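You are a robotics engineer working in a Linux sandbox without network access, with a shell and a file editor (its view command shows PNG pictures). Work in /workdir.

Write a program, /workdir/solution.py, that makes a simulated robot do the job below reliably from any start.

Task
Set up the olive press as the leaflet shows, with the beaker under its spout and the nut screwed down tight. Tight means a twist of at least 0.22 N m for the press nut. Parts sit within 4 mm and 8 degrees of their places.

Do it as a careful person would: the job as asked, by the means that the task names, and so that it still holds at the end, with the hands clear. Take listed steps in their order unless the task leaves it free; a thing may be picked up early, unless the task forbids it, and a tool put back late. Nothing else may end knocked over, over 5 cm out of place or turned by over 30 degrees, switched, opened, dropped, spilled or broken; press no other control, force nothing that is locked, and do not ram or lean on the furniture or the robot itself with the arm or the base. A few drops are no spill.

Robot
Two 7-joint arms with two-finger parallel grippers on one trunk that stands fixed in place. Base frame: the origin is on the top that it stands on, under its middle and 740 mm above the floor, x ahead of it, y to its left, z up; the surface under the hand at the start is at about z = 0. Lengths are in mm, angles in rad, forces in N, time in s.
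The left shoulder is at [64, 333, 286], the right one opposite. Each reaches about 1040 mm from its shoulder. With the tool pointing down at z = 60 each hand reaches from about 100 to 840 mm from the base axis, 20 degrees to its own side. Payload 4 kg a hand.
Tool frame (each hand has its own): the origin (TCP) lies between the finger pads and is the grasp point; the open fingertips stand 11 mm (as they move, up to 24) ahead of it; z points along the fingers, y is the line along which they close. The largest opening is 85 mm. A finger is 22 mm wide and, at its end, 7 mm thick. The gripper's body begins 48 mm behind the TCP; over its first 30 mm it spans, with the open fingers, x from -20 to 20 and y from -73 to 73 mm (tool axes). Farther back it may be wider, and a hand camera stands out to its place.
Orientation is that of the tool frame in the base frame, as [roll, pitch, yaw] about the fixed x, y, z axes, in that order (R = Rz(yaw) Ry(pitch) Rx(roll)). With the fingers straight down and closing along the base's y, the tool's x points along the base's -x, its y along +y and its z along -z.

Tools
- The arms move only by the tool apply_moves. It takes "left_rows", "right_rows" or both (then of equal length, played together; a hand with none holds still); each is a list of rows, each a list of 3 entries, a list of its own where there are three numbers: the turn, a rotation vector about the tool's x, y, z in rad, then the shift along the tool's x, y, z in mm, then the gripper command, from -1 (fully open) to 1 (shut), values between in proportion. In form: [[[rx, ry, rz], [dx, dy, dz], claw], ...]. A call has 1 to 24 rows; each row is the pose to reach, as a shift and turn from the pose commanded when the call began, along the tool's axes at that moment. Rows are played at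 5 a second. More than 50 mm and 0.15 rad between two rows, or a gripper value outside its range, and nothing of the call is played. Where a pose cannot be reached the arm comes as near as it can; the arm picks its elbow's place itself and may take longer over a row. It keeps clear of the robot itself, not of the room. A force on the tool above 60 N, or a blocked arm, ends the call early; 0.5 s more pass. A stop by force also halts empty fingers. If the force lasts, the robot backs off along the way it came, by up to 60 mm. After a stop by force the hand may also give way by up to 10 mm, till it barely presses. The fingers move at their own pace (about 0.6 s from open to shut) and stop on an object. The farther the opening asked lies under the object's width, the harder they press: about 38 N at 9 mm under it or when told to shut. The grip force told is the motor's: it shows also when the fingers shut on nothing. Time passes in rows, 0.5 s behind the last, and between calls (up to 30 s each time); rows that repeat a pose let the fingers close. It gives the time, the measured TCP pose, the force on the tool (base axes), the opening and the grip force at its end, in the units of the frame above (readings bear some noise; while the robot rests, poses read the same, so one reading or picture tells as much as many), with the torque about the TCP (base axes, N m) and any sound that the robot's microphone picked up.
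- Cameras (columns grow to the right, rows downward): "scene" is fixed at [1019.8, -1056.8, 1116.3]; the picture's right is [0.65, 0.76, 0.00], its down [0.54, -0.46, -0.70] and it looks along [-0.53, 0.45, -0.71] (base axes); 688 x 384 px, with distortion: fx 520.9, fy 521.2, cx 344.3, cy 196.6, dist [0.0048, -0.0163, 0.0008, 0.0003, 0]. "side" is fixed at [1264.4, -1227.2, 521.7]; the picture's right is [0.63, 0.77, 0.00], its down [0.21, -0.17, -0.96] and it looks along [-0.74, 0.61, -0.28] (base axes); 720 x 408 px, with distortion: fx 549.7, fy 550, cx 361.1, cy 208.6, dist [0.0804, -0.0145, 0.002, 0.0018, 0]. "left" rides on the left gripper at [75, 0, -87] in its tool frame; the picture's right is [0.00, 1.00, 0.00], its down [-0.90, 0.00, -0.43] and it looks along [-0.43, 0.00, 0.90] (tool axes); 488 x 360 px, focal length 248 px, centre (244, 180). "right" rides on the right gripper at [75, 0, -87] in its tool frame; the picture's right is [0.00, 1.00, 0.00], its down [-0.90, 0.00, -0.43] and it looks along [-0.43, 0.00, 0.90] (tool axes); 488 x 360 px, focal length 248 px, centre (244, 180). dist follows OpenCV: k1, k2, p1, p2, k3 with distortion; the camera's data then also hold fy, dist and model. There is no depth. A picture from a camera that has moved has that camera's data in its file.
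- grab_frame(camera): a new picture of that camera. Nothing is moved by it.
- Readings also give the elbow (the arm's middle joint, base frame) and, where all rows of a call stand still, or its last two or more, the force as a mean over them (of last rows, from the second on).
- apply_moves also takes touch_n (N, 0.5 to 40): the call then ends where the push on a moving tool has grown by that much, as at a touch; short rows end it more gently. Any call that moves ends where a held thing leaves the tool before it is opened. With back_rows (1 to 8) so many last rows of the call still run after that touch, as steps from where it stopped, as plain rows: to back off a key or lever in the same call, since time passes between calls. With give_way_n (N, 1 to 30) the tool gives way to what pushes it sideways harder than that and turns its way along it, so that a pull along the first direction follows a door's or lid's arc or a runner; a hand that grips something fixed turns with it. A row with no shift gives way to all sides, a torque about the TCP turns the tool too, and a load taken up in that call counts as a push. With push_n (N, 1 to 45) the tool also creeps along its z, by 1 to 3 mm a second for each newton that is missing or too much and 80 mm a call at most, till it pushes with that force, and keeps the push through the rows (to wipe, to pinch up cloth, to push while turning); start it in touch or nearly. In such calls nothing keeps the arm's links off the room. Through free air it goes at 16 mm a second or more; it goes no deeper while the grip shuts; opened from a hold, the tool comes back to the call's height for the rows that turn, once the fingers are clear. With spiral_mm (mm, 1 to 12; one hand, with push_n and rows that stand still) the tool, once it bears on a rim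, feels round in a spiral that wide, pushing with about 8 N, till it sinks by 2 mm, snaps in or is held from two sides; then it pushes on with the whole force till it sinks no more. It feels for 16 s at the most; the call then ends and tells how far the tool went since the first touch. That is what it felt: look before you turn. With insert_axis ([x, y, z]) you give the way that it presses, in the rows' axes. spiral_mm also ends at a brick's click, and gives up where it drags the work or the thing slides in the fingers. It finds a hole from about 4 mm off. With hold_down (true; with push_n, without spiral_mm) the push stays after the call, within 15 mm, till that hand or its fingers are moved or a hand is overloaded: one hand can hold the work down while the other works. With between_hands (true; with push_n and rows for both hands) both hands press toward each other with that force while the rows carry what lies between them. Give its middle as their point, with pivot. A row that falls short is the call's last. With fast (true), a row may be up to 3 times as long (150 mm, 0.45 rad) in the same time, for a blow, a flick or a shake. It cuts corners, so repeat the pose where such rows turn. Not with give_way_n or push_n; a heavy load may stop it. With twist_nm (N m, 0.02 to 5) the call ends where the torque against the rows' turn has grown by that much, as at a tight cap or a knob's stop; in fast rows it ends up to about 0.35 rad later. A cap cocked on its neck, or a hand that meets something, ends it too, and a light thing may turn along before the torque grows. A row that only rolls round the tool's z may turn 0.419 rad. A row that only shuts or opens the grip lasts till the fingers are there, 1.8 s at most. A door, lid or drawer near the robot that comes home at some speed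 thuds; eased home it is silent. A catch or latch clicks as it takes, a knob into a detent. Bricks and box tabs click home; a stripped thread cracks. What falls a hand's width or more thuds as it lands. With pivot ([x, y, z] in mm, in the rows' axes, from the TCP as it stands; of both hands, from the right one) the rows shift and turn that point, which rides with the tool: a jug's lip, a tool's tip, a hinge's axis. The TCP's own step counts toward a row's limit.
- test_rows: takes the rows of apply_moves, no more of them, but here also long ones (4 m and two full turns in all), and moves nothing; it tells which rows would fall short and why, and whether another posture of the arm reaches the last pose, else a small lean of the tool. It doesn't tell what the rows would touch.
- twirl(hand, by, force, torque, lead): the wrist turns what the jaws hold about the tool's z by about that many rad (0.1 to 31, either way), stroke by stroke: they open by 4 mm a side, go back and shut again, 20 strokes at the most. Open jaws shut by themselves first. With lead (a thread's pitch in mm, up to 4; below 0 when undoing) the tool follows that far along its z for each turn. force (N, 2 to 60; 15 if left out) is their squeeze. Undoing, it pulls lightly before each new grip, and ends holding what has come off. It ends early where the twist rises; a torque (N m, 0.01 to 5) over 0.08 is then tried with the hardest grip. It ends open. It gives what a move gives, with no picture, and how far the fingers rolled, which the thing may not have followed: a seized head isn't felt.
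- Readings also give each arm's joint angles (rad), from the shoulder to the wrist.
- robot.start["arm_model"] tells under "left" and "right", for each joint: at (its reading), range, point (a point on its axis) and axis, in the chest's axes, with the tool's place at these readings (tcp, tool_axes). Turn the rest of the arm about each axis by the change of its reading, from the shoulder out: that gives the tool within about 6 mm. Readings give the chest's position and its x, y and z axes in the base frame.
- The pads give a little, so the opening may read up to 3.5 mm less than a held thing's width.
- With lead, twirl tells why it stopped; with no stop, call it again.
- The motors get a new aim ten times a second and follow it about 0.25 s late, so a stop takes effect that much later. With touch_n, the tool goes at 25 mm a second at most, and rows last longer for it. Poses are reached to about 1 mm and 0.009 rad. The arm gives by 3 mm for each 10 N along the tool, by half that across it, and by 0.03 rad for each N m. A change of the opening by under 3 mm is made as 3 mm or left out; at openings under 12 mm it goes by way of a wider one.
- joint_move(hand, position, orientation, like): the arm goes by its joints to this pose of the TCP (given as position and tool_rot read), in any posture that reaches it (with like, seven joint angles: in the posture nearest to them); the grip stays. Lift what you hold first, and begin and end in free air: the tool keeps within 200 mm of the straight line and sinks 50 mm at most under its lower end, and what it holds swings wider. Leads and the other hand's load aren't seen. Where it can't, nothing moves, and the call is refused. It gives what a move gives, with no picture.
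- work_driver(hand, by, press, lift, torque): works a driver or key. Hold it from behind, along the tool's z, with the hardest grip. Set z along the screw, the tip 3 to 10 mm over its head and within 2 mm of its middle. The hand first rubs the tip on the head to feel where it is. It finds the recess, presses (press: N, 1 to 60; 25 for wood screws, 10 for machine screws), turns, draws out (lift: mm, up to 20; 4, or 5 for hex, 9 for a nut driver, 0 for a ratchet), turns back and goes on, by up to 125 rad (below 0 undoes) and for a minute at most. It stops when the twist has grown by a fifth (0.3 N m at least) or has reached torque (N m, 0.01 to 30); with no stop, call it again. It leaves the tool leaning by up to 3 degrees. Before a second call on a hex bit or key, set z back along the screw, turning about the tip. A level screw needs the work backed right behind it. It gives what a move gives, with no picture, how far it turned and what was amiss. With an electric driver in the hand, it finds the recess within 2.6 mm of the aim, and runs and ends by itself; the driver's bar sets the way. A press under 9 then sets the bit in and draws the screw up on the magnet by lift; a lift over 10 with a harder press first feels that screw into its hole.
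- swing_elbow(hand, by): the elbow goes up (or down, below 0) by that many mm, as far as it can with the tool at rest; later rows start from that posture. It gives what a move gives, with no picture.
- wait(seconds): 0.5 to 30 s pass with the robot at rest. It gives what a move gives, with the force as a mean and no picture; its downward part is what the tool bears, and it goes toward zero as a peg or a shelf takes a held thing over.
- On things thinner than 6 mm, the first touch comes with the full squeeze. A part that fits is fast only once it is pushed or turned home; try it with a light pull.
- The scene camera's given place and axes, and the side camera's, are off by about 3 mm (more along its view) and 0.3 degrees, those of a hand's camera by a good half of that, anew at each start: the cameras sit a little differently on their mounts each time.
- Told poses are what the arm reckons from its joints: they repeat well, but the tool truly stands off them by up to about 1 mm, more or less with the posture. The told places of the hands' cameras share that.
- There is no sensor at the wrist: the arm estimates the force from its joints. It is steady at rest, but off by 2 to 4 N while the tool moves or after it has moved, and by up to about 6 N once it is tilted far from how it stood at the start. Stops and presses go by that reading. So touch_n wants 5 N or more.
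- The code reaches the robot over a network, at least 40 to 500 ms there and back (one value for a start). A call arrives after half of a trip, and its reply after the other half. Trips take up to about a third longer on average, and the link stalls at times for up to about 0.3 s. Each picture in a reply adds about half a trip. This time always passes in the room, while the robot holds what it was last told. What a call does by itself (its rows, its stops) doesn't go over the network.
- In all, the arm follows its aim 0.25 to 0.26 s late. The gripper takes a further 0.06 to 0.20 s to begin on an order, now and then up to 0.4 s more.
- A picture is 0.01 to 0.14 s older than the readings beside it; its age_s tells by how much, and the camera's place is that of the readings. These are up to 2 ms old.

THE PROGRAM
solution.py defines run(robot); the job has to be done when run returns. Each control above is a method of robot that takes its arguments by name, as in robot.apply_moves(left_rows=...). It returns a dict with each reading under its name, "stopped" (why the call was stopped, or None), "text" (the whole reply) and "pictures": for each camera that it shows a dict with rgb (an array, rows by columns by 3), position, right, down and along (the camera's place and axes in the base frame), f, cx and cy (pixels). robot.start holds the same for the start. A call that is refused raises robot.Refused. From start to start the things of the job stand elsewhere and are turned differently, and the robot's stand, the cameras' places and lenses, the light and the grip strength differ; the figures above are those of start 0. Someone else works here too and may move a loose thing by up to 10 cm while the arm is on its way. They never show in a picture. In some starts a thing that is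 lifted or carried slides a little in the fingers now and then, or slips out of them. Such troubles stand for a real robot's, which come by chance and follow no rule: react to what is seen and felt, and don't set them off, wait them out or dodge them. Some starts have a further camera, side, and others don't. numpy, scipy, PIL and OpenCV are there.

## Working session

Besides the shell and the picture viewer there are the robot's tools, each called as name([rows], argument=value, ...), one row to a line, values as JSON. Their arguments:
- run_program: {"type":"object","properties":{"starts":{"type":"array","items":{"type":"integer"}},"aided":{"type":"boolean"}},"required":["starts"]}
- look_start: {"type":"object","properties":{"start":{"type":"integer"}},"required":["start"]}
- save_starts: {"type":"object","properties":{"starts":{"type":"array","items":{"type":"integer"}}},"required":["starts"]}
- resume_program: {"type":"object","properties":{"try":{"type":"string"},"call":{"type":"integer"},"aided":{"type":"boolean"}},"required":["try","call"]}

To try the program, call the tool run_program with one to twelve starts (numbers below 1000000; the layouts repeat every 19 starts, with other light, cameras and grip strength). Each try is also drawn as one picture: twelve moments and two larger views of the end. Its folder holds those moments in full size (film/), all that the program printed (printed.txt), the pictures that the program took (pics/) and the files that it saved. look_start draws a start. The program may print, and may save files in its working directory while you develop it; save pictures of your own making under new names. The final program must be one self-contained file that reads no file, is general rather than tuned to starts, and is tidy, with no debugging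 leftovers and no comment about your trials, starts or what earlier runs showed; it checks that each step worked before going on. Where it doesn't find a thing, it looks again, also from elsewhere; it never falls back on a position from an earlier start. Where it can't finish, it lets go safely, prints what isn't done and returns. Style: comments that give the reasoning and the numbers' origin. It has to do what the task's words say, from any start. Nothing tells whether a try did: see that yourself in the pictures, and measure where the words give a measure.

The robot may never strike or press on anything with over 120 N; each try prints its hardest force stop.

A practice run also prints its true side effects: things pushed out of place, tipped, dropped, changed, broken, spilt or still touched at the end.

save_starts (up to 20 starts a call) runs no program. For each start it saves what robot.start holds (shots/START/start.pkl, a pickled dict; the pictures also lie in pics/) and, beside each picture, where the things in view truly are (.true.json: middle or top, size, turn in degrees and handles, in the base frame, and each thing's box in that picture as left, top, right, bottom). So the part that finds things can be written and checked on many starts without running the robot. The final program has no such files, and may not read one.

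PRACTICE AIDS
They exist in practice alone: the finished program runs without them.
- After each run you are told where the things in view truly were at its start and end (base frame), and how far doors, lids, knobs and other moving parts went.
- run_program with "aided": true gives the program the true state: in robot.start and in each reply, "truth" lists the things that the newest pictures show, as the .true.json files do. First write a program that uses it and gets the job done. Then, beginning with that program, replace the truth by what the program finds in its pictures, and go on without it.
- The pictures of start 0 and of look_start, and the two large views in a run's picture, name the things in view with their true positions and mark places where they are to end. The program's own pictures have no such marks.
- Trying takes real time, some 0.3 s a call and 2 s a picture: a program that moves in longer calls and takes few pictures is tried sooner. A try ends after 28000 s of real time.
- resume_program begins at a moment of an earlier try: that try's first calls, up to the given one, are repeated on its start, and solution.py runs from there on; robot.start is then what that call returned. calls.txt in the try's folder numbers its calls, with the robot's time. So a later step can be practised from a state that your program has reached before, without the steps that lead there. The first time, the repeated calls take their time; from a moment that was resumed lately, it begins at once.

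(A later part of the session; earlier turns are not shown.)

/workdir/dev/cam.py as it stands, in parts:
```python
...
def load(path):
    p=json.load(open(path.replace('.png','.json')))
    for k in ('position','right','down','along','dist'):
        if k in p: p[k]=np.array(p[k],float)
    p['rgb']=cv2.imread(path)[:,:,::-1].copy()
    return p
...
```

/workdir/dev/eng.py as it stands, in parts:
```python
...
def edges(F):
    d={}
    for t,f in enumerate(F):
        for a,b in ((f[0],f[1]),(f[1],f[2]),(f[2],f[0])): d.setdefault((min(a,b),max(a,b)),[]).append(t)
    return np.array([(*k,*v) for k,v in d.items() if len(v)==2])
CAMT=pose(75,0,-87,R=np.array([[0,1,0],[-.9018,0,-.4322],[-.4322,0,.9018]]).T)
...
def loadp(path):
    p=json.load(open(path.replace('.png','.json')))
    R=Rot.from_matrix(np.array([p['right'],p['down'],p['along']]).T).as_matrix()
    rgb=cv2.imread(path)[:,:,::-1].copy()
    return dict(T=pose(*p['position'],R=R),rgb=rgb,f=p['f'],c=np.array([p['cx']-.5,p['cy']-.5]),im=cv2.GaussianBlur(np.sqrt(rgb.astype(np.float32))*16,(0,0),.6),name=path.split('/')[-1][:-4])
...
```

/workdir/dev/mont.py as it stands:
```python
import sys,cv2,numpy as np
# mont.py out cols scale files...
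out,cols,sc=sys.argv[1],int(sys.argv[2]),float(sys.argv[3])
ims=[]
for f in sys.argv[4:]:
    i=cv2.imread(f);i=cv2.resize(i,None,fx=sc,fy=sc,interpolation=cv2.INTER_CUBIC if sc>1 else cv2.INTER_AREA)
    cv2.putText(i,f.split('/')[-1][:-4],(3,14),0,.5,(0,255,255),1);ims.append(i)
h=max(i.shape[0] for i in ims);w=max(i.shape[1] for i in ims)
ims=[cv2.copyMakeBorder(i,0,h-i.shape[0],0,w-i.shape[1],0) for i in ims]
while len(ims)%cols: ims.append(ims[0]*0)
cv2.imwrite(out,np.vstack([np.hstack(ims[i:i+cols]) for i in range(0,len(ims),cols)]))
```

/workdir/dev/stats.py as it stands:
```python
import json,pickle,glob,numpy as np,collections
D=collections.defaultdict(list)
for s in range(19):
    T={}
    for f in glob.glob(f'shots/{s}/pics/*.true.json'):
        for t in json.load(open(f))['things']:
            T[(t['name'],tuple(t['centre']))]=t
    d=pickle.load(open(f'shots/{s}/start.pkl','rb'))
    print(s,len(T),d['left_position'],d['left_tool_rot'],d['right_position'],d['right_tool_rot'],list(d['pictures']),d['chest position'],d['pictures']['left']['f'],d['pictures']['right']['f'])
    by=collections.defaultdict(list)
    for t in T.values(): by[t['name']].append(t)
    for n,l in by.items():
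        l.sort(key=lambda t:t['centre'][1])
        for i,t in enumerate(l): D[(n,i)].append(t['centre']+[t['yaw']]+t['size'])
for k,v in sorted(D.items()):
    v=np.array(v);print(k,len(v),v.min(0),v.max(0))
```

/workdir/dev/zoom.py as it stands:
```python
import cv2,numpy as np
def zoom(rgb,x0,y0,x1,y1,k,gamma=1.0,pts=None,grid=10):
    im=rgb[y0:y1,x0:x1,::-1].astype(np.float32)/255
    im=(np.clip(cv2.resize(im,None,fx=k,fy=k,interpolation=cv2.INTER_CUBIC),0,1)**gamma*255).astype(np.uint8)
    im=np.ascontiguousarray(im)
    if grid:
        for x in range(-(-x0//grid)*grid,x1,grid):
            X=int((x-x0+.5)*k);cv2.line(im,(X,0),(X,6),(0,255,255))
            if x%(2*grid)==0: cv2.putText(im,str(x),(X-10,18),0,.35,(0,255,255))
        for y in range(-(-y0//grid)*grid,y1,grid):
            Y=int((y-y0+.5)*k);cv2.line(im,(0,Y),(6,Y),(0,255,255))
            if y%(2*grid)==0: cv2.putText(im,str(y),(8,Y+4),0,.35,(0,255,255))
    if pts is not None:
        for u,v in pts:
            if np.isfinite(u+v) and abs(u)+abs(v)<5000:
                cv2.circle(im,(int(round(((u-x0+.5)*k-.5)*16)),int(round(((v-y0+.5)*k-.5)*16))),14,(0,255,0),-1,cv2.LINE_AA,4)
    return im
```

View /workdir/v/a.png

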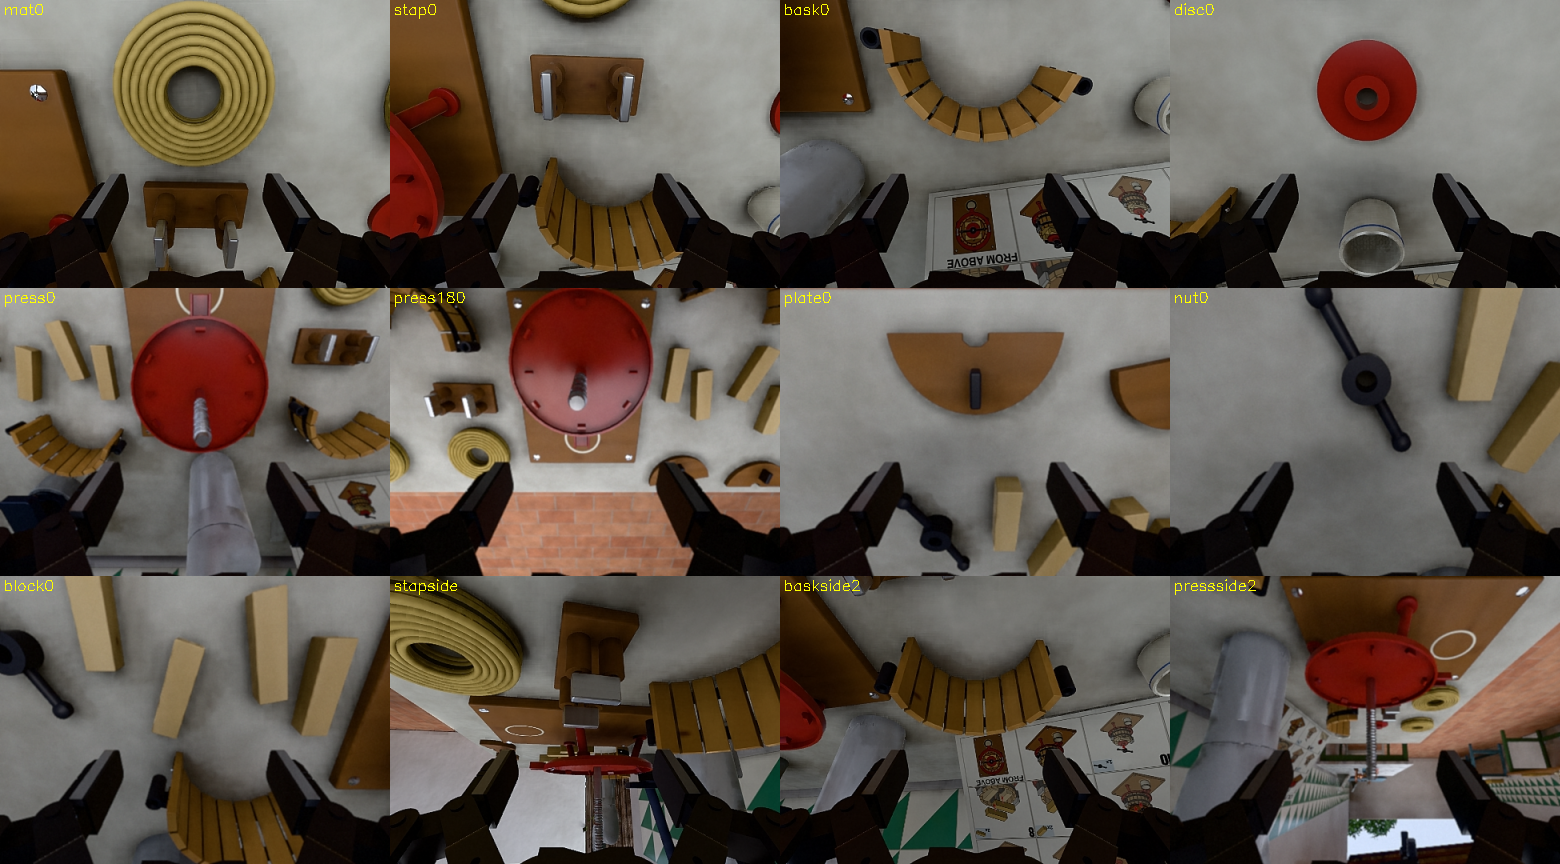

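```bash
cd /workdir; python3 - <<'E'
import cv2,numpy as np
ims=[cv2.rotate(cv2.imread(f'runs/002_start0/leaf{i}.png'),cv2.ROTATE_180) for i in range(12)]
cv2.imwrite('v/a.png',np.vstack([np.hstack(ims[i:i+4]) for i in range(0,12,4)]))
E
python3 dev/stats.py
```

```text
0 16 [375.4, -23.4, 448.4] [-3.14, 0.002, 3.141] [386.6, -447.9, 445.5] [-3.142, 0.002, 3.142] ['scene', 'right', 'left', 'side'] [-0.1, -0.0, 285.7] 248.5 248.5
1 16 [459.6, -8.9, 386.3] [-3.14, 0.0, -3.142] [373.4, -503.9, 416.4] [-3.141, 0.0, 3.14] ['scene', 'right', 'left', 'side'] [0.1, -0.2, 285.9] 248.5 248.5
2 16 [370.4, -65.9, 428.7] [3.14, 0.0, 3.142] [417.2, -512.7, 354.9] [-3.141, 0.0, -3.14] ['scene', 'right', 'left', 'side'] [-0.0, -0.2, 285.8] 248.5 248.5
3 16 [455.2, -63.5, 402.4] [3.142, 0.0, -3.142] [395.6, -490.6, 415.7] [3.14, 0.005, 3.141] ['scene', 'right', 'left', 'side'] [-0.2, 0.1, 285.7] 248.5 248.5
4 16 [452.9, -81.6, 369.2] [-3.142, 0.0, -3.14] [371.3, -491.6, 338.8] [-3.141, -0.002, -3.138] ['scene', 'right', 'left', 'side'] [0.1, -0.0, 285.8] 248.5 248.5
5 16 [374.1, -43.6, 447.9] [3.141, 0.0, 3.141] [404.6, -479.3, 404.1] [-3.142, 0.002, -3.141] ['scene', 'right', 'left', 'side'] [0.0, 0.1, 285.8] 248.5 248.5
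6 16 [375.3, -27.7, 447.8] [-3.142, 0.0, -3.141] [402.8, -557.6, 341.3] [3.142, 0.0, -3.142] ['scene', 'right', 'left', 'side'] [0.1, 0.0, 285.7] 248.5 248.5
7 16 [370.5, -65.1, 412.4] [-3.141, 0.0, -3.141] [352.5, -502.7, 343.4] [3.141, -0.002, 3.141] ['scene', 'right', 'left', 'side'] [0.0, 0.0, 285.9] 248.5 248.5
8 16 [375.9, -16.6, 439.9] [-3.14, 0.0, -3.14] [339.2, -527.4, 376.1] [3.14, 0.002, -3.14] ['scene', 'right', 'left', 'side'] [0.1, -0.2, 286.0] 248.5 248.5
9 16 [375.8, -26.4, 447.9] [-3.142, 0.002, -3.141] [163.7, -657.3, 402.9] [3.142, 0.0, -3.138] ['scene', 'right', 'left', 'side'] [-0.2, -0.1, 285.9] 248.5 248.5
10 16 [369.9, -71.4, 380.2] [3.142, 0.002, -3.14] [364.2, -497.9, 438.0] [-3.142, 0.0, -3.14] ['scene', 'right', 'left', 'side'] [0.3, 0.1, 285.7] 248.5 248.5
11 16 [371.2, -58.7, 448.3] [-3.14, -0.002, -3.142] [393.1, -491.9, 382.1] [3.141, 0.0, -3.142] ['scene', 'right', 'left', 'side'] [-0.2, -0.0, 285.8] 248.5 248.5
12 16 [374.2, -37.2, 448.6] [-3.14, 0.002, -3.142] [327.6, -495.1, 373.0] [-3.141, 0.0, -3.14] ['scene', 'right', 'left', 'side'] [0.1, -0.0, 285.6] 248.5 248.5
13 16 [373.6, -40.0, 445.9] [3.138, -0.002, 3.142] [169.2, -662.7, 361.3] [-3.141, 0.0, -3.141] ['scene', 'right', 'left', 'side'] [-0.1, 0.1, 285.8] 248.5 248.5
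14 16 [370.1, -67.5, 427.6] [3.14, 0.0, -3.139] [339.2, -505.2, 444.5] [3.142, 0.0, -3.14] ['scene', 'right', 'left', 'side'] [-0.1, 0.0, 285.9] 248.5 248.5
15 16 [376.2, -15.2, 448.0] [-3.142, 0.0, 3.142] [319.5, -439.7, 429.7] [3.141, 0.0, 3.142] ['scene', 'right', 'left', 'side'] [-0.1, -0.2, 285.9] 248.5 248.5
16 16 [373.8, -43.9, 448.8] [-3.14, 0.002, -3.14] [362.7, -470.3, 344.2] [3.141, 0.002, -3.14] ['scene', 'right', 'left', 'side'] [0.2, 0.0, 285.6] 248.5 248.5
17 16 [459.2, -25.4, 362.4] [-3.14, 0.0, -3.14] [170.9, -663.0, 403.8] [-3.14, -0.002, 3.141] ['scene', 'right', 'left', 'side'] [0.0, -0.0, 285.9] 248.5 248.5
18 16 [376.2, -11.5, 448.7] [-3.141, 0.002, -3.14] [310.0, -446.1, 429.2] [3.141, 0.0, -3.141] ['scene', 'right', 'left', 'side'] [-0.1, -0.0, 285.8] 248.5 248.5
('basket half', 0) 19 [ 142. -599.   40.   71.  179.   69.   80.] [ 216. -515.   40.   98.  179.   69.   80.]
('basket half', 1) 19 [  86. -171.   40.   59.  179.   69.   80.] [219. -35.  40. 113. 179.  69.  80.]
('basket staple', 0) 19 [ 278. -620.   37.   78.    8.   34.   46.] [ 314. -504.   37.  107.    8.   34.   46.]
('basket staple', 1) 19 [ 280. -564.   37.   78.    8.   34.   46.] [ 312. -448.   37.  107.    8.   34.   46.]
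('filled press mat', 0) 19 [ 397. -736.   12.   80.  114.  114.   23.] [ 443. -628.   12.  118.  114.  114.   23.]
('filled press mat', 1) 19 [ 395. -573.   12.   80.  114.  114.   23.] [ 443. -479.   12.  106.  114.  114.   23.]
('half plate', 0) 19 [ 423. -160.   16.   73.  122.   59.   32.] [466. -93.  16. 102. 122.  59.  32.]
('half plate', 1) 19 [352.  13.  16.  75. 122.  59.  32.] [464. 127.  16. 112. 122.  59.  32.]
('leaflet', 0) 3 [ -42. -674.  133.   88.  420.  193.  265.] [  35. -651.  133.   92.  420.  193.  265.]
('oil beaker', 0) 19 [  65. -757.   23.   64.   56.   56.   46.] [ 219. -669.   23.  108.   56.   56.   46.]
('press block', 0) 19 [ 261. -203.   12.   70.   24.   84.   24.] [ 353. -118.   12.  112.   24.   84.   24.]
('press block', 1) 19 [ 237. -127.   12.   68.   24.   84.   24.] [349. -64.  12. 101.  24.  84.  24.]
('press block', 2) 19 [248. -71.  12.  72.  24.  84.  24.] [347.  -7.  12. 101.  24.  84.  24.]
('press block', 3) 19 [269. -15.  12.  76.  24.  84.  24.] [359.  84.  12. 113.  24.  84.  24.]
('press nut', 0) 19 [ 147.   42.   11. -178.  132.   34.   22.] [301. 148.  11. 172. 132.  34.  22.]
('staple rest', 0) 16 [ 283. -565.   20.   78.  100.   52.   40.] [ 313. -476.   20.  107.  100.   52.   40.]
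('thrust disc', 0) 19 [ 269. -778.    9.   70.   76.   76.   18.] [ 304. -636.    9.  105.   76.   76.   18.]
```

View /workdir/v/a.png

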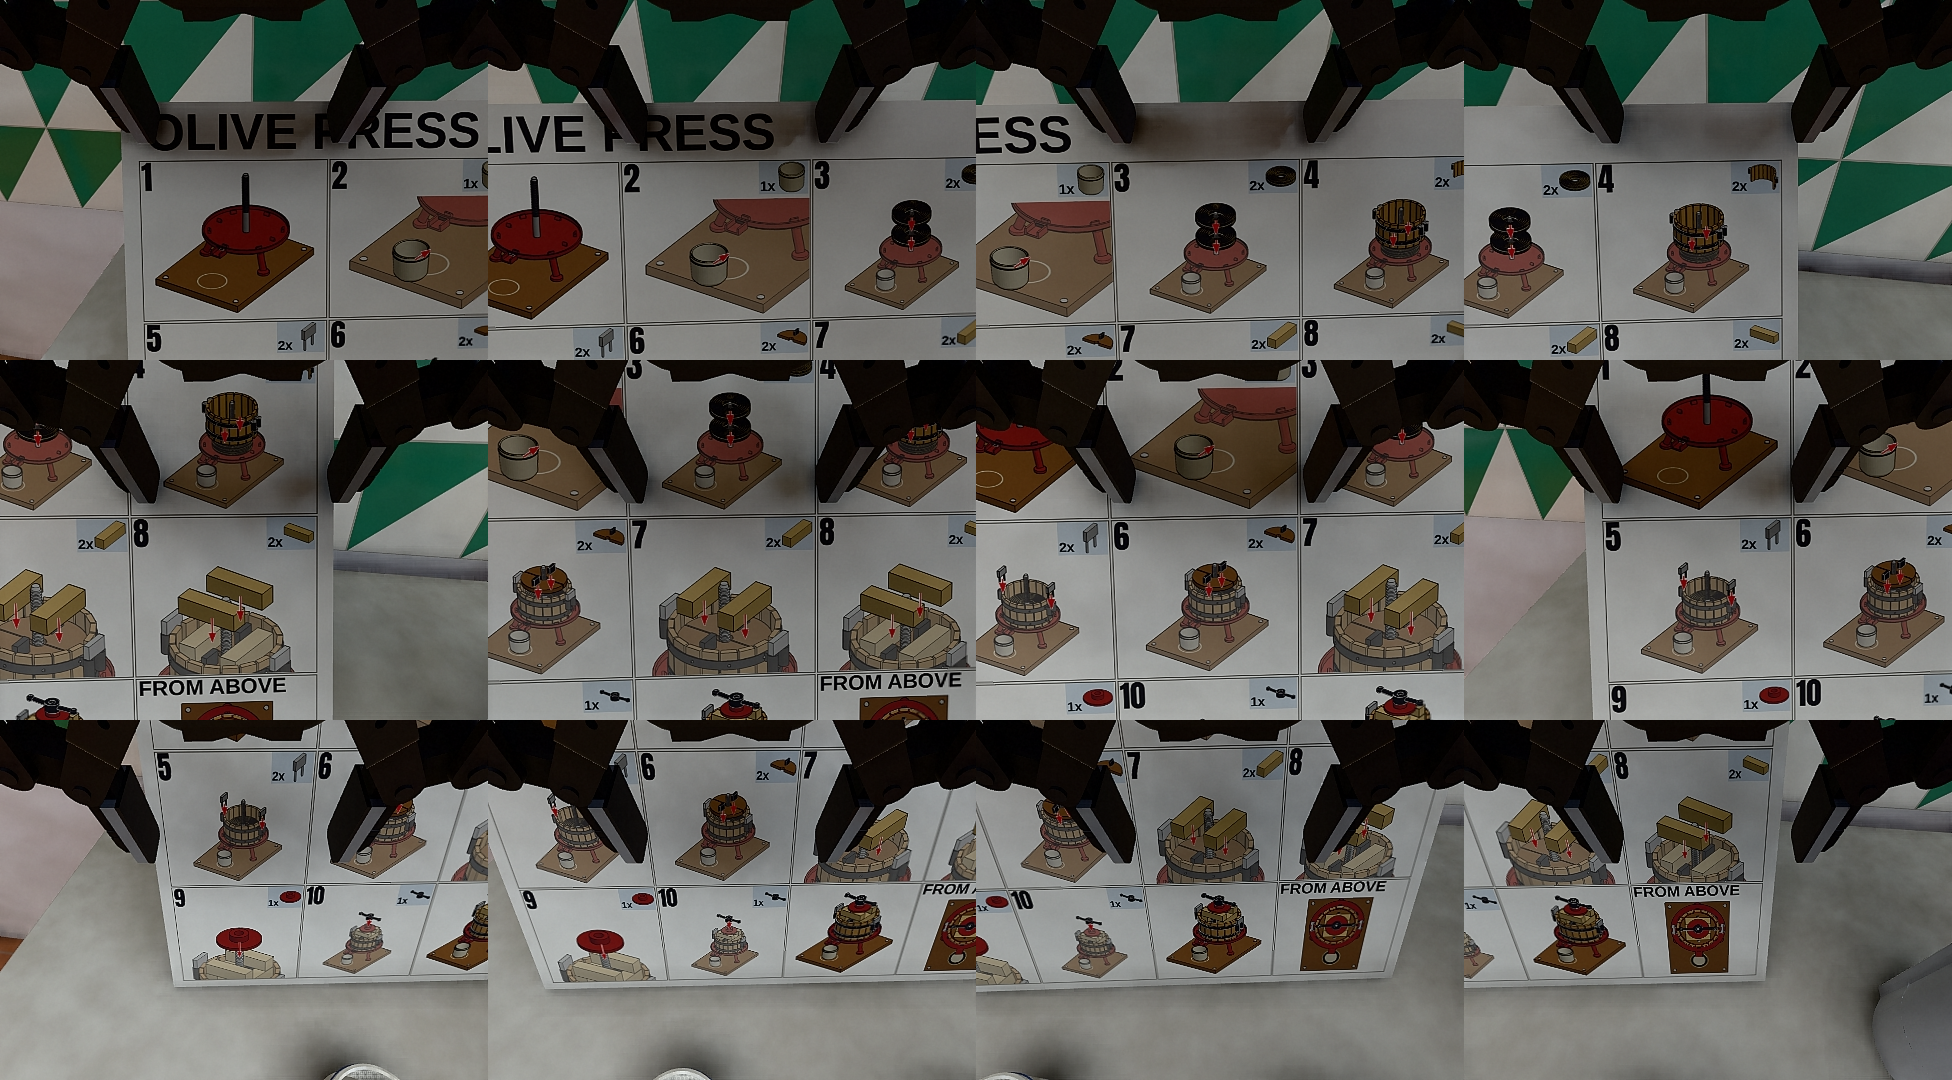

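```bash
cd /workdir; python3 dev/mont.py v/a.png 5 0.6 $(for s in 1 2 3 4 5 6 7 8 9 10 11 12 13 14 15 16 17 18 0; do echo shots/$s/pics/000_right.png; done); python3 - <<'E'
import sys;sys.path.insert(0,'dev')
import pickle,cv2,numpy as np
from zoom import zoom
d=pickle.load(open('shots/0/start.pkl','rb'))
print([ (j['range'],j['at']) for j in d['arm_model']['right']['joints']] if 'joints' in d['arm_model']['right'] else d['arm_model']['right'])
print(d['arm_model']['right'])
im=cv2.imread('runs/003_start0/disc0.png')[:,:,::-1]
a=zoom(im,300,200,440,360,6,.4)
im=cv2.imread('runs/003_start0/nut0.png')[:,:,::-1]
b=zoom(im,48,200,188,360,6,.4)
cv2.imwrite('v/b.png',np.hstack([b,a]))
E
```

```text
{'at': [0.6922, 0.14032, 1.25175, 1.35106, -0.13561, 1.74358, -2.60857], 'range': [[-3.05433, 3.05433], [-2.19911, 2.19911], [-3.05433, 3.05433], [0.03491, 2.53073], [-3.05433, 3.05433], [-2.04204, 2.04204], [-3.05433, 3.05433]], 'point': [[60.0, -330.0, -128.3], [63.4, -334.1, 0.0], [90.1, -320.3, 208.4], [116.1, -296.1, 415.8], [296.3, -395.1, 451.0], [386.2, -448.0, 469.3], [386.5, -447.9, 301.9]], 'axis': [[0.0, 0.0, 1.0], [-0.6382, 0.7699, 0.0], [-0.1076, -0.0892, -0.9902], [0.5237, 0.8415, -0.1327], [-0.8482, 0.5006, -0.173], [0.5082, 0.8613, 0.0004], [-0.0011, 0.0002, 1.0]], 'slides': [False, False, False, False, False, False, False], 'tcp': [386.6, -447.9, 159.8], 'tool_axes': [[-1.0, 0.0001, -0.0011], [0.0001, 1.0, -0.0002], [0.0011, -0.0002, -1.0]]}
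{'at': [0.6922, 0.14032, 1.25175, 1.35106, -0.13561, 1.74358, -2.60857], 'range': [[-3.05433, 3.05433], [-2.19911, 2.19911], [-3.05433, 3.05433], [0.03491, 2.53073], [-3.05433, 3.05433], [-2.04204, 2.04204], [-3.05433, 3.05433]], 'point': [[60.0, -330.0, -128.3], [63.4, -334.1, 0.0], [90.1, -320.3, 208.4], [116.1, -296.1, 415.8], [296.3, -395.1, 451.0], [386.2, -448.0, 469.3], [386.5, -447.9, 301.9]], 'axis': [[0.0, 0.0, 1.0], [-0.6382, 0.7699, 0.0], [-0.1076, -0.0892, -0.9902], [0.5237, 0.8415, -0.1327], [-0.8482, 0.5006, -0.173], [0.5082, 0.8613, 0.0004], [-0.0011, 0.0002, 1.0]], 'slides': [False, False, False, False, False, False, False], 'tcp': [386.6, -447.9, 159.8], 'tool_axes': [[-1.0, 0.0001, -0.0011], [0.0001, 1.0, -0.0002], [0.0011, -0.0002, -1.0]]}
```

View /workdir/v/a.png

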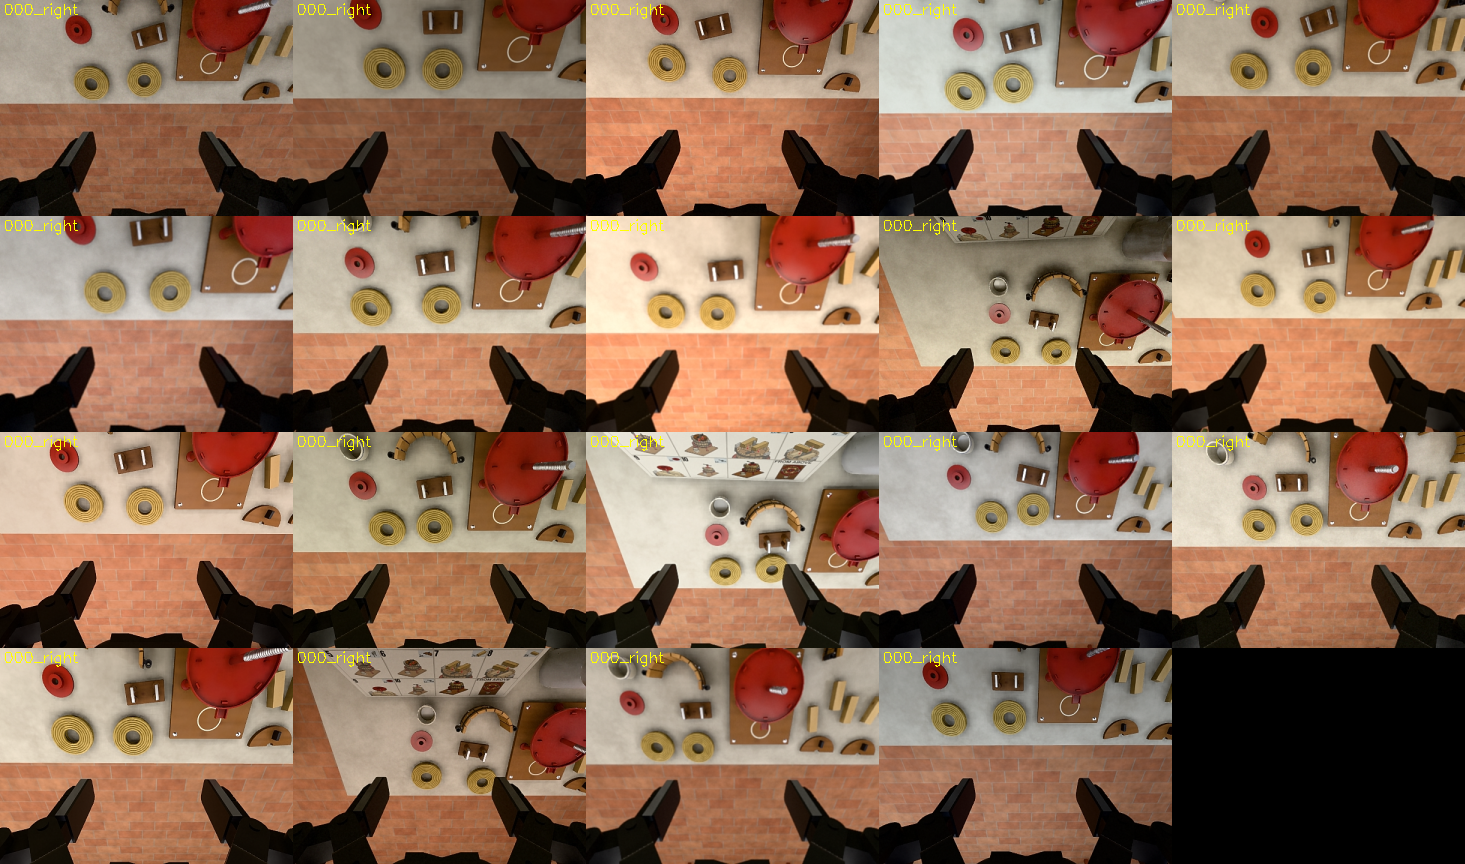

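View /workdir/v/b.png

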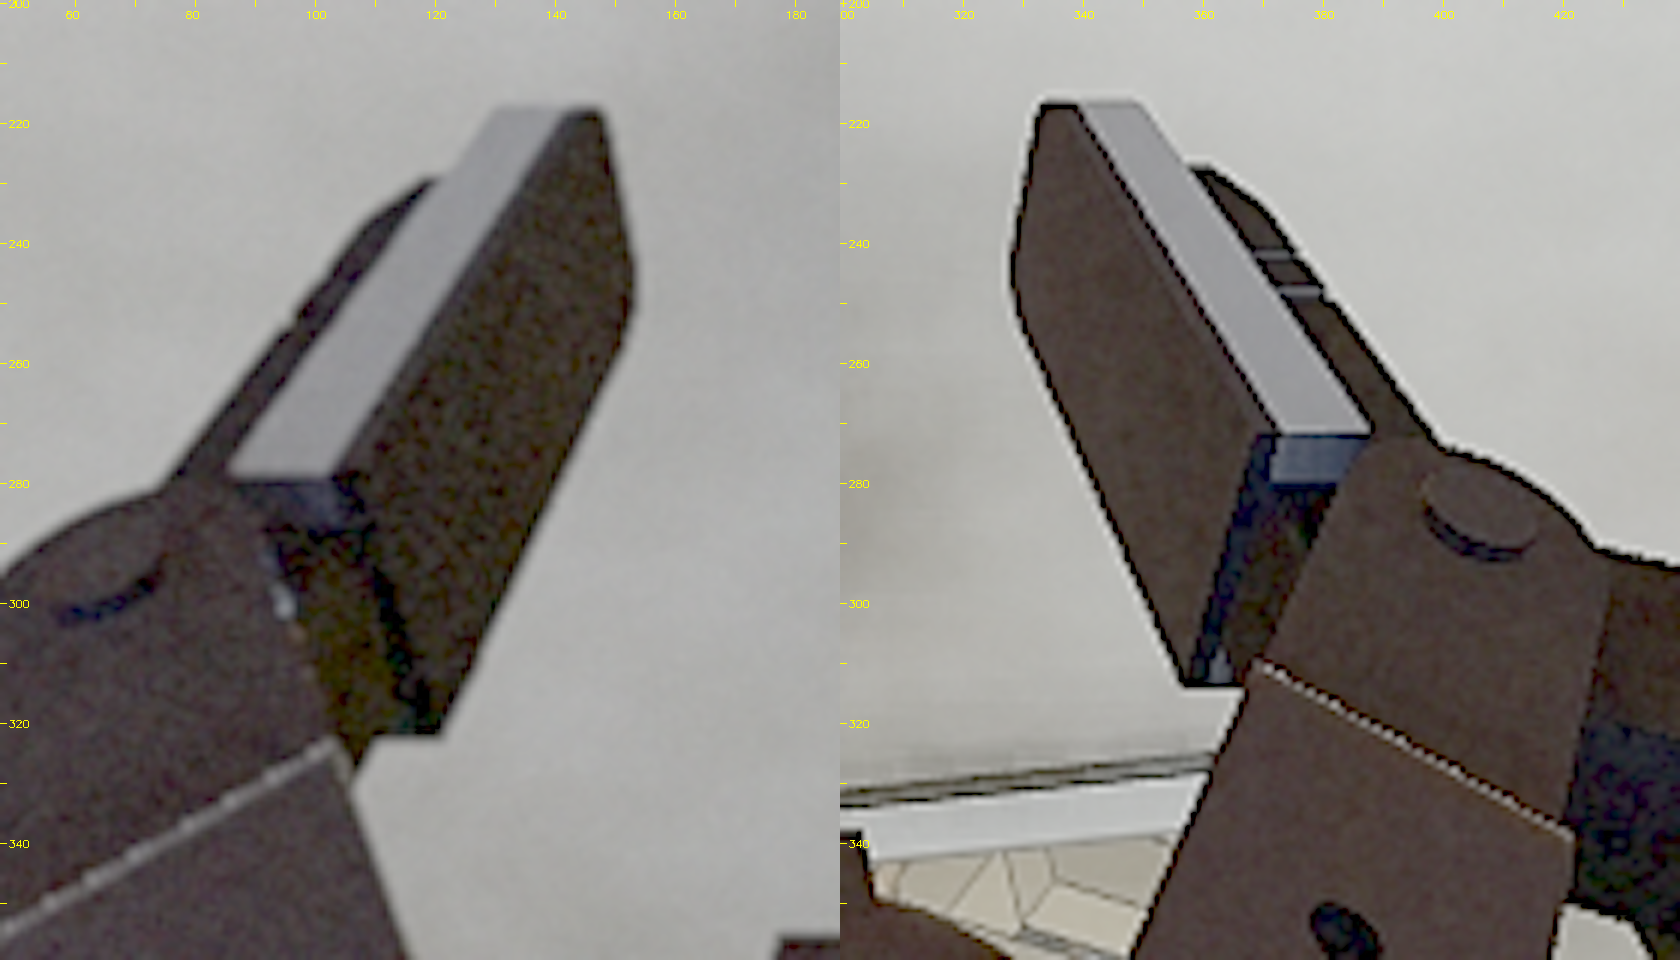

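```bash
mkdir -p /workdir/src; cd /workdir; cat > src/a_geom.py <<'E'
"""Sets up the olive press as its leaflet shows.

The parts are found with the hand cameras: a plan view of each is matched against the picture, and
its edges are then fitted in 3D. Every part is looked at again before it is picked, measured in the
fingers before it is set down, and measured once more where it lies. Grasps, and the arm that makes
them, are chosen by the room that the hand has at both ends of the carry.

Lengths are in mm, forces in N, angles in degrees unless they come from or go to the robot.
A pose is a 4 x 4 matrix in the base frame.
"""
import itertools
from dataclasses import dataclass

import cv2
import numpy as np
from numpy.linalg import inv, norm
from scipy.spatial.distance import cdist
from scipy.spatial.transform import Rotation


# ------------------------------------------------------------------------------------------ poses

def shift(x=0.0, y=0.0, z=0.0):
    pose = np.eye(4)
    pose[:3, 3] = x, y, z
    return pose


def screw(motion):
    """The pose for a shift (mm) and a rotation vector (rad), given as six numbers."""
    pose = shift(*motion[:3])
    pose[:3, :3] = Rotation.from_rotvec(motion[3:]).as_matrix()
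    return pose


def unscrew(pose):
    return np.r_[pose[:3, 3], Rotation.from_matrix(pose[:3, :3]).as_rotvec()]


def turn(axis, degrees):
    return screw(np.r_[0, 0, 0, np.eye(3)['xyz'.index(axis)] * np.radians(degrees)])


def moved(pose, points):
    return points @ pose[:3, :3].T + pose[:3, 3]


def wrap(degrees):
    return (degrees + 180) % 360 - 180


def bearing(vector):
    return np.degrees(np.arctan2(vector[1], vector[0]))


def apart(a, b):
    """Distance and angle between two poses."""
    motion = unscrew(inv(a) @ b)
    return norm(motion[:3]), np.degrees(norm(motion[3:]))


def pointing_down(heading, lean=0.0):
    """The tool with its camera side toward heading. A lean above 0 raises the camera side."""
    return turn('z', heading) @ turn('x', 180) @ turn('y', lean)


# ----------------------------------------------------------------------------------------- shapes

def prism(corners, bottom, top, pose=np.eye(4), hub=None):
    """Corners run anticlockwise and are all in sight of hub. Returns points and triangles."""
    corners = np.array(corners, float)
    hub = corners.mean(0) if hub is None else hub
    n = len(corners)
    points = np.vstack([np.c_[corners, np.full(n, bottom)], np.c_[corners, np.full(n, top)],
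                        [[*hub, bottom], [*hub, top]]])
    i = np.arange(n)
    j, low = (i + 1) % n, np.full(n, 2 * n)
    faces = [(i, j, j + n), (i, j + n, i + n), (j, i, low), (i + n, j + n, low + 1)]
    return moved(pose, points), np.vstack([np.column_stack(face) for face in faces])


def box(x0, x1, y0, y1, z0, z1, pose=np.eye(4)):
    return prism([(x0, y0), (x1, y0), (x1, y1), (x0, y1)], z0, z1, pose)


def lathe(profile, sides=48, pose=np.eye(4)):
    """Turns an anticlockwise profile of (radius, z) about z. Returns points and triangles."""
    radius, z = np.array(profile, float).T
    radius = np.maximum(radius, 1e-3) * (1 + (np.pi / sides) ** 2 / 3)  # keeps the mean radius
    angle = np.arange(sides) * 2 * np.pi / sides
    points = np.stack([np.outer(radius, np.cos(angle)), np.outer(radius, np.sin(angle)),
                       np.outer(z, np.ones(sides))], -1).reshape(-1, 3)
    ring, i = np.mgrid[:len(z), :sides].reshape(2, -1)
    a, b, j = ring * sides, (ring + 1) % len(z) * sides, (i + 1) % sides
    return moved(pose, points), np.vstack([np.c_[a + i, a + j, b + j], np.c_[a + i, b + j, b + i]])


def tube(inner, outer, bottom, top, sides=32, pose=np.eye(4)):
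    return lathe([(inner, bottom), (outer, bottom), (outer, top), (inner, top)], sides, pose)


def merged(solids):
    starts = np.cumsum([0] + [len(points) for points, _ in solids])
    return (np.vstack([points for points, _ in solids]),
            np.vstack([faces + start for (_, faces), start in zip(solids, starts)]))


class Mesh:
    """Closed solids, with their edges for matching and points on their skin for keeping clear."""

    def __init__(self, solids):
        self.points, self.faces = merged(solids)
        a, b, c = self.points[self.faces].transpose(1, 0, 2)
        cross = np.cross(b - a, c - a)
        area = norm(cross, axis=1) / 2
        self.normals = cross / (2 * area[:, None] + 1e-12)
        # Each edge of a closed solid belongs to two triangles, which sorting puts side by side.
        ends = np.sort(self.faces[:, [0, 1, 1, 2, 2, 0]].reshape(-1, 2), axis=1)
        order = np.lexsort(ends.T)
        self.edges, self.sides = ends[order[::2]], order.reshape(-1, 2) // 3
        self.sharp = np.einsum('ij,ij->i', *self.normals[self.sides.T]) < 0.75  # bends by over 40
        # Things come closest at their edges, so those get a point every 1.5 mm, faces far fewer.
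        rim, _ = along(self.points[self.edges[self.sharp]], 1.5)
        random = np.random.default_rng(0)
        chosen = random.choice(len(area), int(area.sum() / 30), p=area / area.sum())
        mix = random.dirichlet([1, 1, 1], len(chosen))
        self.skin = np.vstack([rim, np.einsum('ij,ijk->ik', mix, self.points[self.faces[chosen]])])


def along(lines, spacing, lengths=None):
    """Evenly spaced points on lines (n x 2 x 3), and the direction of the line at each."""
    spans = lines[:, 1] - lines[:, 0]
    lengths = norm(spans, axis=1) if lengths is None else lengths
    ends = np.cumsum(lengths)
    marks = np.arange(spacing / 2, lengths.sum(), spacing)
    line = np.minimum(np.searchsorted(ends, marks), len(lines) - 1)
    points = lines[line, 1] - spans[line] * ((ends[line] - marks) / lengths[line])[:, None]
    return points, spans[line] / norm(spans[line], axis=1, keepdims=True)


# The sizes below were measured in close pictures of the parts. Each part has its origin on its
# underside: halves on the axis of the whole, with their body toward +x, others in their middle.

BOARD_TOP, TRAY_FLOOR, SPINDLE_TOP = 15.0, 76.0, 216.0
BEAKER_RING = 130.0         # from the spindle to the middle of the ring under the spout
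LUG = (12.0, 82.5, 68.0)    # the mouth of a basket half's lug
STAPLE_SEAT = 28.0          # from a staple's tips to the underside of its head


def press_solids():
    """The origin is on the table under the spindle, with x toward the spout."""
    tray = [(0, 70), (92, 70), (92, 82.5), (89, 82.5), (89, TRAY_FLOOR), (0, TRAY_FLOOR)]
    spindle = [(0, TRAY_FLOOR), (6.8, TRAY_FLOOR), (6.8, 212), (5.2, SPINDLE_TOP), (0, SPINDLE_TOP)]
    return ([box(-100, 185, -105, 105, 0, BOARD_TOP), lathe(tray, 64), lathe(spindle, 16),
             tube(29, 33, BOARD_TOP, BOARD_TOP + 0.1, pose=shift(BEAKER_RING)),
             box(91, 114, -11, 11, 70, 78)]
            + [box(75, 81, -6, 6, TRAY_FLOOR, 82, turn('z', a)) for a in (0, 55, 125, 180, 235, 305)]
            + [box(-2, 2, y - 5, y + 5, TRAY_FLOOR, 80) for y in (-68, 68)])


def mat_solids():
    """A ring of 21 to 57 mm radius and 23 mm height, its edges rounded by 3 mm."""
    corners = [(54, 3, -90), (54, 20, 0), (24, 20, 90), (24, 3, 180)]
    return [lathe([(r + 3 * np.cos(a), z + 3 * np.sin(a)) for r, z, start in corners
                   for a in np.radians(start + np.arange(0, 91, 30))], 36)]


def basket_solids():
    staves = [box(64, 71.5, -9.7, 9.7, 0, 80, turn('z', 19.4 * i)) for i in range(-4, 5)]
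    return staves + [tube(4.8, 7.2, 40, LUG[2], 16, shift(LUG[0], y)) for y in (-LUG[1], LUG[1])]


def staple_solids():
    legs = [tube(0, 3, 0, STAPLE_SEAT, 12, shift(x)) for x in (-LUG[0], LUG[0])]
    return legs + [box(-17, 17, -4, 4, STAPLE_SEAT, 46)]


def rest_solids():
    return [box(-26, 26, -50, 50, 0, 11)] + [tube(4.5, 8.8, 11, 40, 16, shift(x, y))
                                             for x in (-12, 12) for y in (-28, 28)]


def plate_solids():
    rim = [(61 * np.cos(a), 61 * np.sin(a)) for a in np.radians(np.linspace(-88.4, 88.4, 25))]
    notch = [(1.7, 9.4), (7, 9.4), (10, 4), (10, -4), (7, -9.4), (1.7, -9.4)]
    return [prism(rim + notch, 0, 12, hub=(14, 0)), box(25, 49, -3.6, 3.6, 12, 32)]


def nut_solids():
    ball = [(8 * np.cos(a), 58.5 + 8 * np.sin(a)) for a in np.radians(np.linspace(-55, 90, 7))]
    return [tube(7.4, 17, 0, 22)] + [lathe([(0, 16), (4.5, 16)] + ball, 12, shift(z=13) @ turn('y', a))
                                     for a in (-90, 90)]


def hand_boxes(opening):
    """The hand as boxes (x0, x1, y0, y1, z0, z1) in the tool frame, for the side y > 0."""
    # The fingers swing on links of 57.5 mm, so their tips go from 11 to 24 mm ahead as they shut.
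    tip = tip_ahead(opening)
    face = opening / 2
    return np.array([
        (-11, 11, face, face + 7.5, tip - 40, tip),                 # pad
        (-7.5, 7.5, face, face + 13, tip - 40, tip - 8),            # rib behind the pad
        (-19.5, 19.5, face, face + 15, -48, tip - 39),              # knuckle
        (-13.5, 13.5, face, face + 32, -48, tip - 40),              # outer link, in three steps
        (-13.5, 13.5, 0, min(face + 48, 73), -64, -48),
        (-13.5, 13.5, 0, 64 + opening / 9, -100, -64),
        (-20, 20, 0, max(face + 15, 42), -78, -48),                 # palm
        (-32, 32, 0, 42, -105, -78),
        (-46, 46, 0, 46, -340, -105),                               # wrist
        (-56, -33, 0, 17, -122, -84),                               # plug
        (30, 98, 0, 16, -130, -84),                                 # camera on its bracket
        (35, 83, 0, 46, -170, -140)])                               # the wrist's own camera


def tip_ahead(opening):
    return np.sqrt(57.5 ** 2 - (opening / 2 - 5.65) ** 2) - 33


def hand_solids(boxes):
    return [box(x0, x1, *sorted((side * y0, side * y1)), z0, z1)
            for x0, x1, y0, y1, z0, z1 in boxes for side in (-1, 1)]


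E
cat > dev/fing.py <<'E'
# fits the finger outline over many starts
import sys;sys.path.insert(0,'/workdir/dev')
from eng import *
import pickle,glob
from zoom import zoom
def told(d,h):
    p=d['pictures'][h];T=pose(*p['position'],R=Rot.from_matrix(np.array([p['right'],p['down'],p['along']]).T).as_matrix())
    W=pose(*d[h+'_position'],R=Rot.from_euler('xyz',d[h+'_tool_rot']).as_matrix());return np.linalg.inv(W)@T
P=[]
for s in sorted(int(x.split('/')[-1]) for x in glob.glob('/workdir/shots/*')):
    d=pickle.load(open(f'/workdir/shots/{s}/start.pkl','rb'))
    for h in ('right','left'):
        p=loadp(f'/workdir/shots/{s}/pics/000_{h}.png');p['M']=told(d,h);p['id']=(s,h);p['w']=d[h+'_gripper_width'];P.append(p)
if __name__=='__main__':
  np.set_printoptions(suppress=True,precision=2,linewidth=170)
  for p in P[:14]:
    e=np.linalg.inv(CAMT)@p['M'];print(p['id'],p['w'],e[:3,3],Rot.from_matrix(e[:3,:3]).as_rotvec()*1000)
  cv2.imwrite('/workdir/v/a.png',np.vstack([zoom(P[0]['rgb'],244,205,488,360,6,.6),zoom(P[1]['rgb'],244,205,488,360,6,.6)]))
E
python3 dev/fing.py
```

```text
(0, 'right') 85.3 [-0.23 -0.94 -0.18] [ 1.87  0.13 -0.71]
(0, 'left') 85.3 [-0.09  0.43 -1.18] [ 2.    1.47 -1.64]
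(1, 'right') 85.1 [-0.27 -1.12 -0.2 ] [ 1.12  1.24 -1.7 ]
(1, 'left') 85.1 [ 0.03  0.48 -0.99] [ 1.74  0.6  -2.44]
(2, 'right') 85.2 [-0.13  0.19  0.53] [1.17 0.17 1.19]
(2, 'left') 85.2 [ 0.17  0.39 -0.81] [ 2.73 -0.52  0.45]
(3, 'right') 85.3 [-0.91  0.52  0.39] [ 1.76 -0.13 -0.73]
(3, 'left') 85.3 [-0.27  0.44 -0.68] [ 2.1  -0.83 -0.13]
(4, 'right') 85.2 [-0.58  0.41  0.36] [ 1.54 -0.91  1.16]
(4, 'left') 85.2 [-0.14  0.35 -0.72] [ 2.42 -1.26 -1.  ]
(5, 'right') 85.1 [0.48 0.68 0.6 ] [ 3.12 -2.81 -0.66]
(5, 'left') 85.1 [ 0.01  0.34 -1.17] [ 1.52 -2.49 -2.61]
(6, 'right') 85.2 [ 0.43 -0.81 -0.39] [3.31 0.57 0.02]
(6, 'left') 85.2 [ 0.08  0.21 -0.9 ] [ 2.95 -0.22 -0.02]
```

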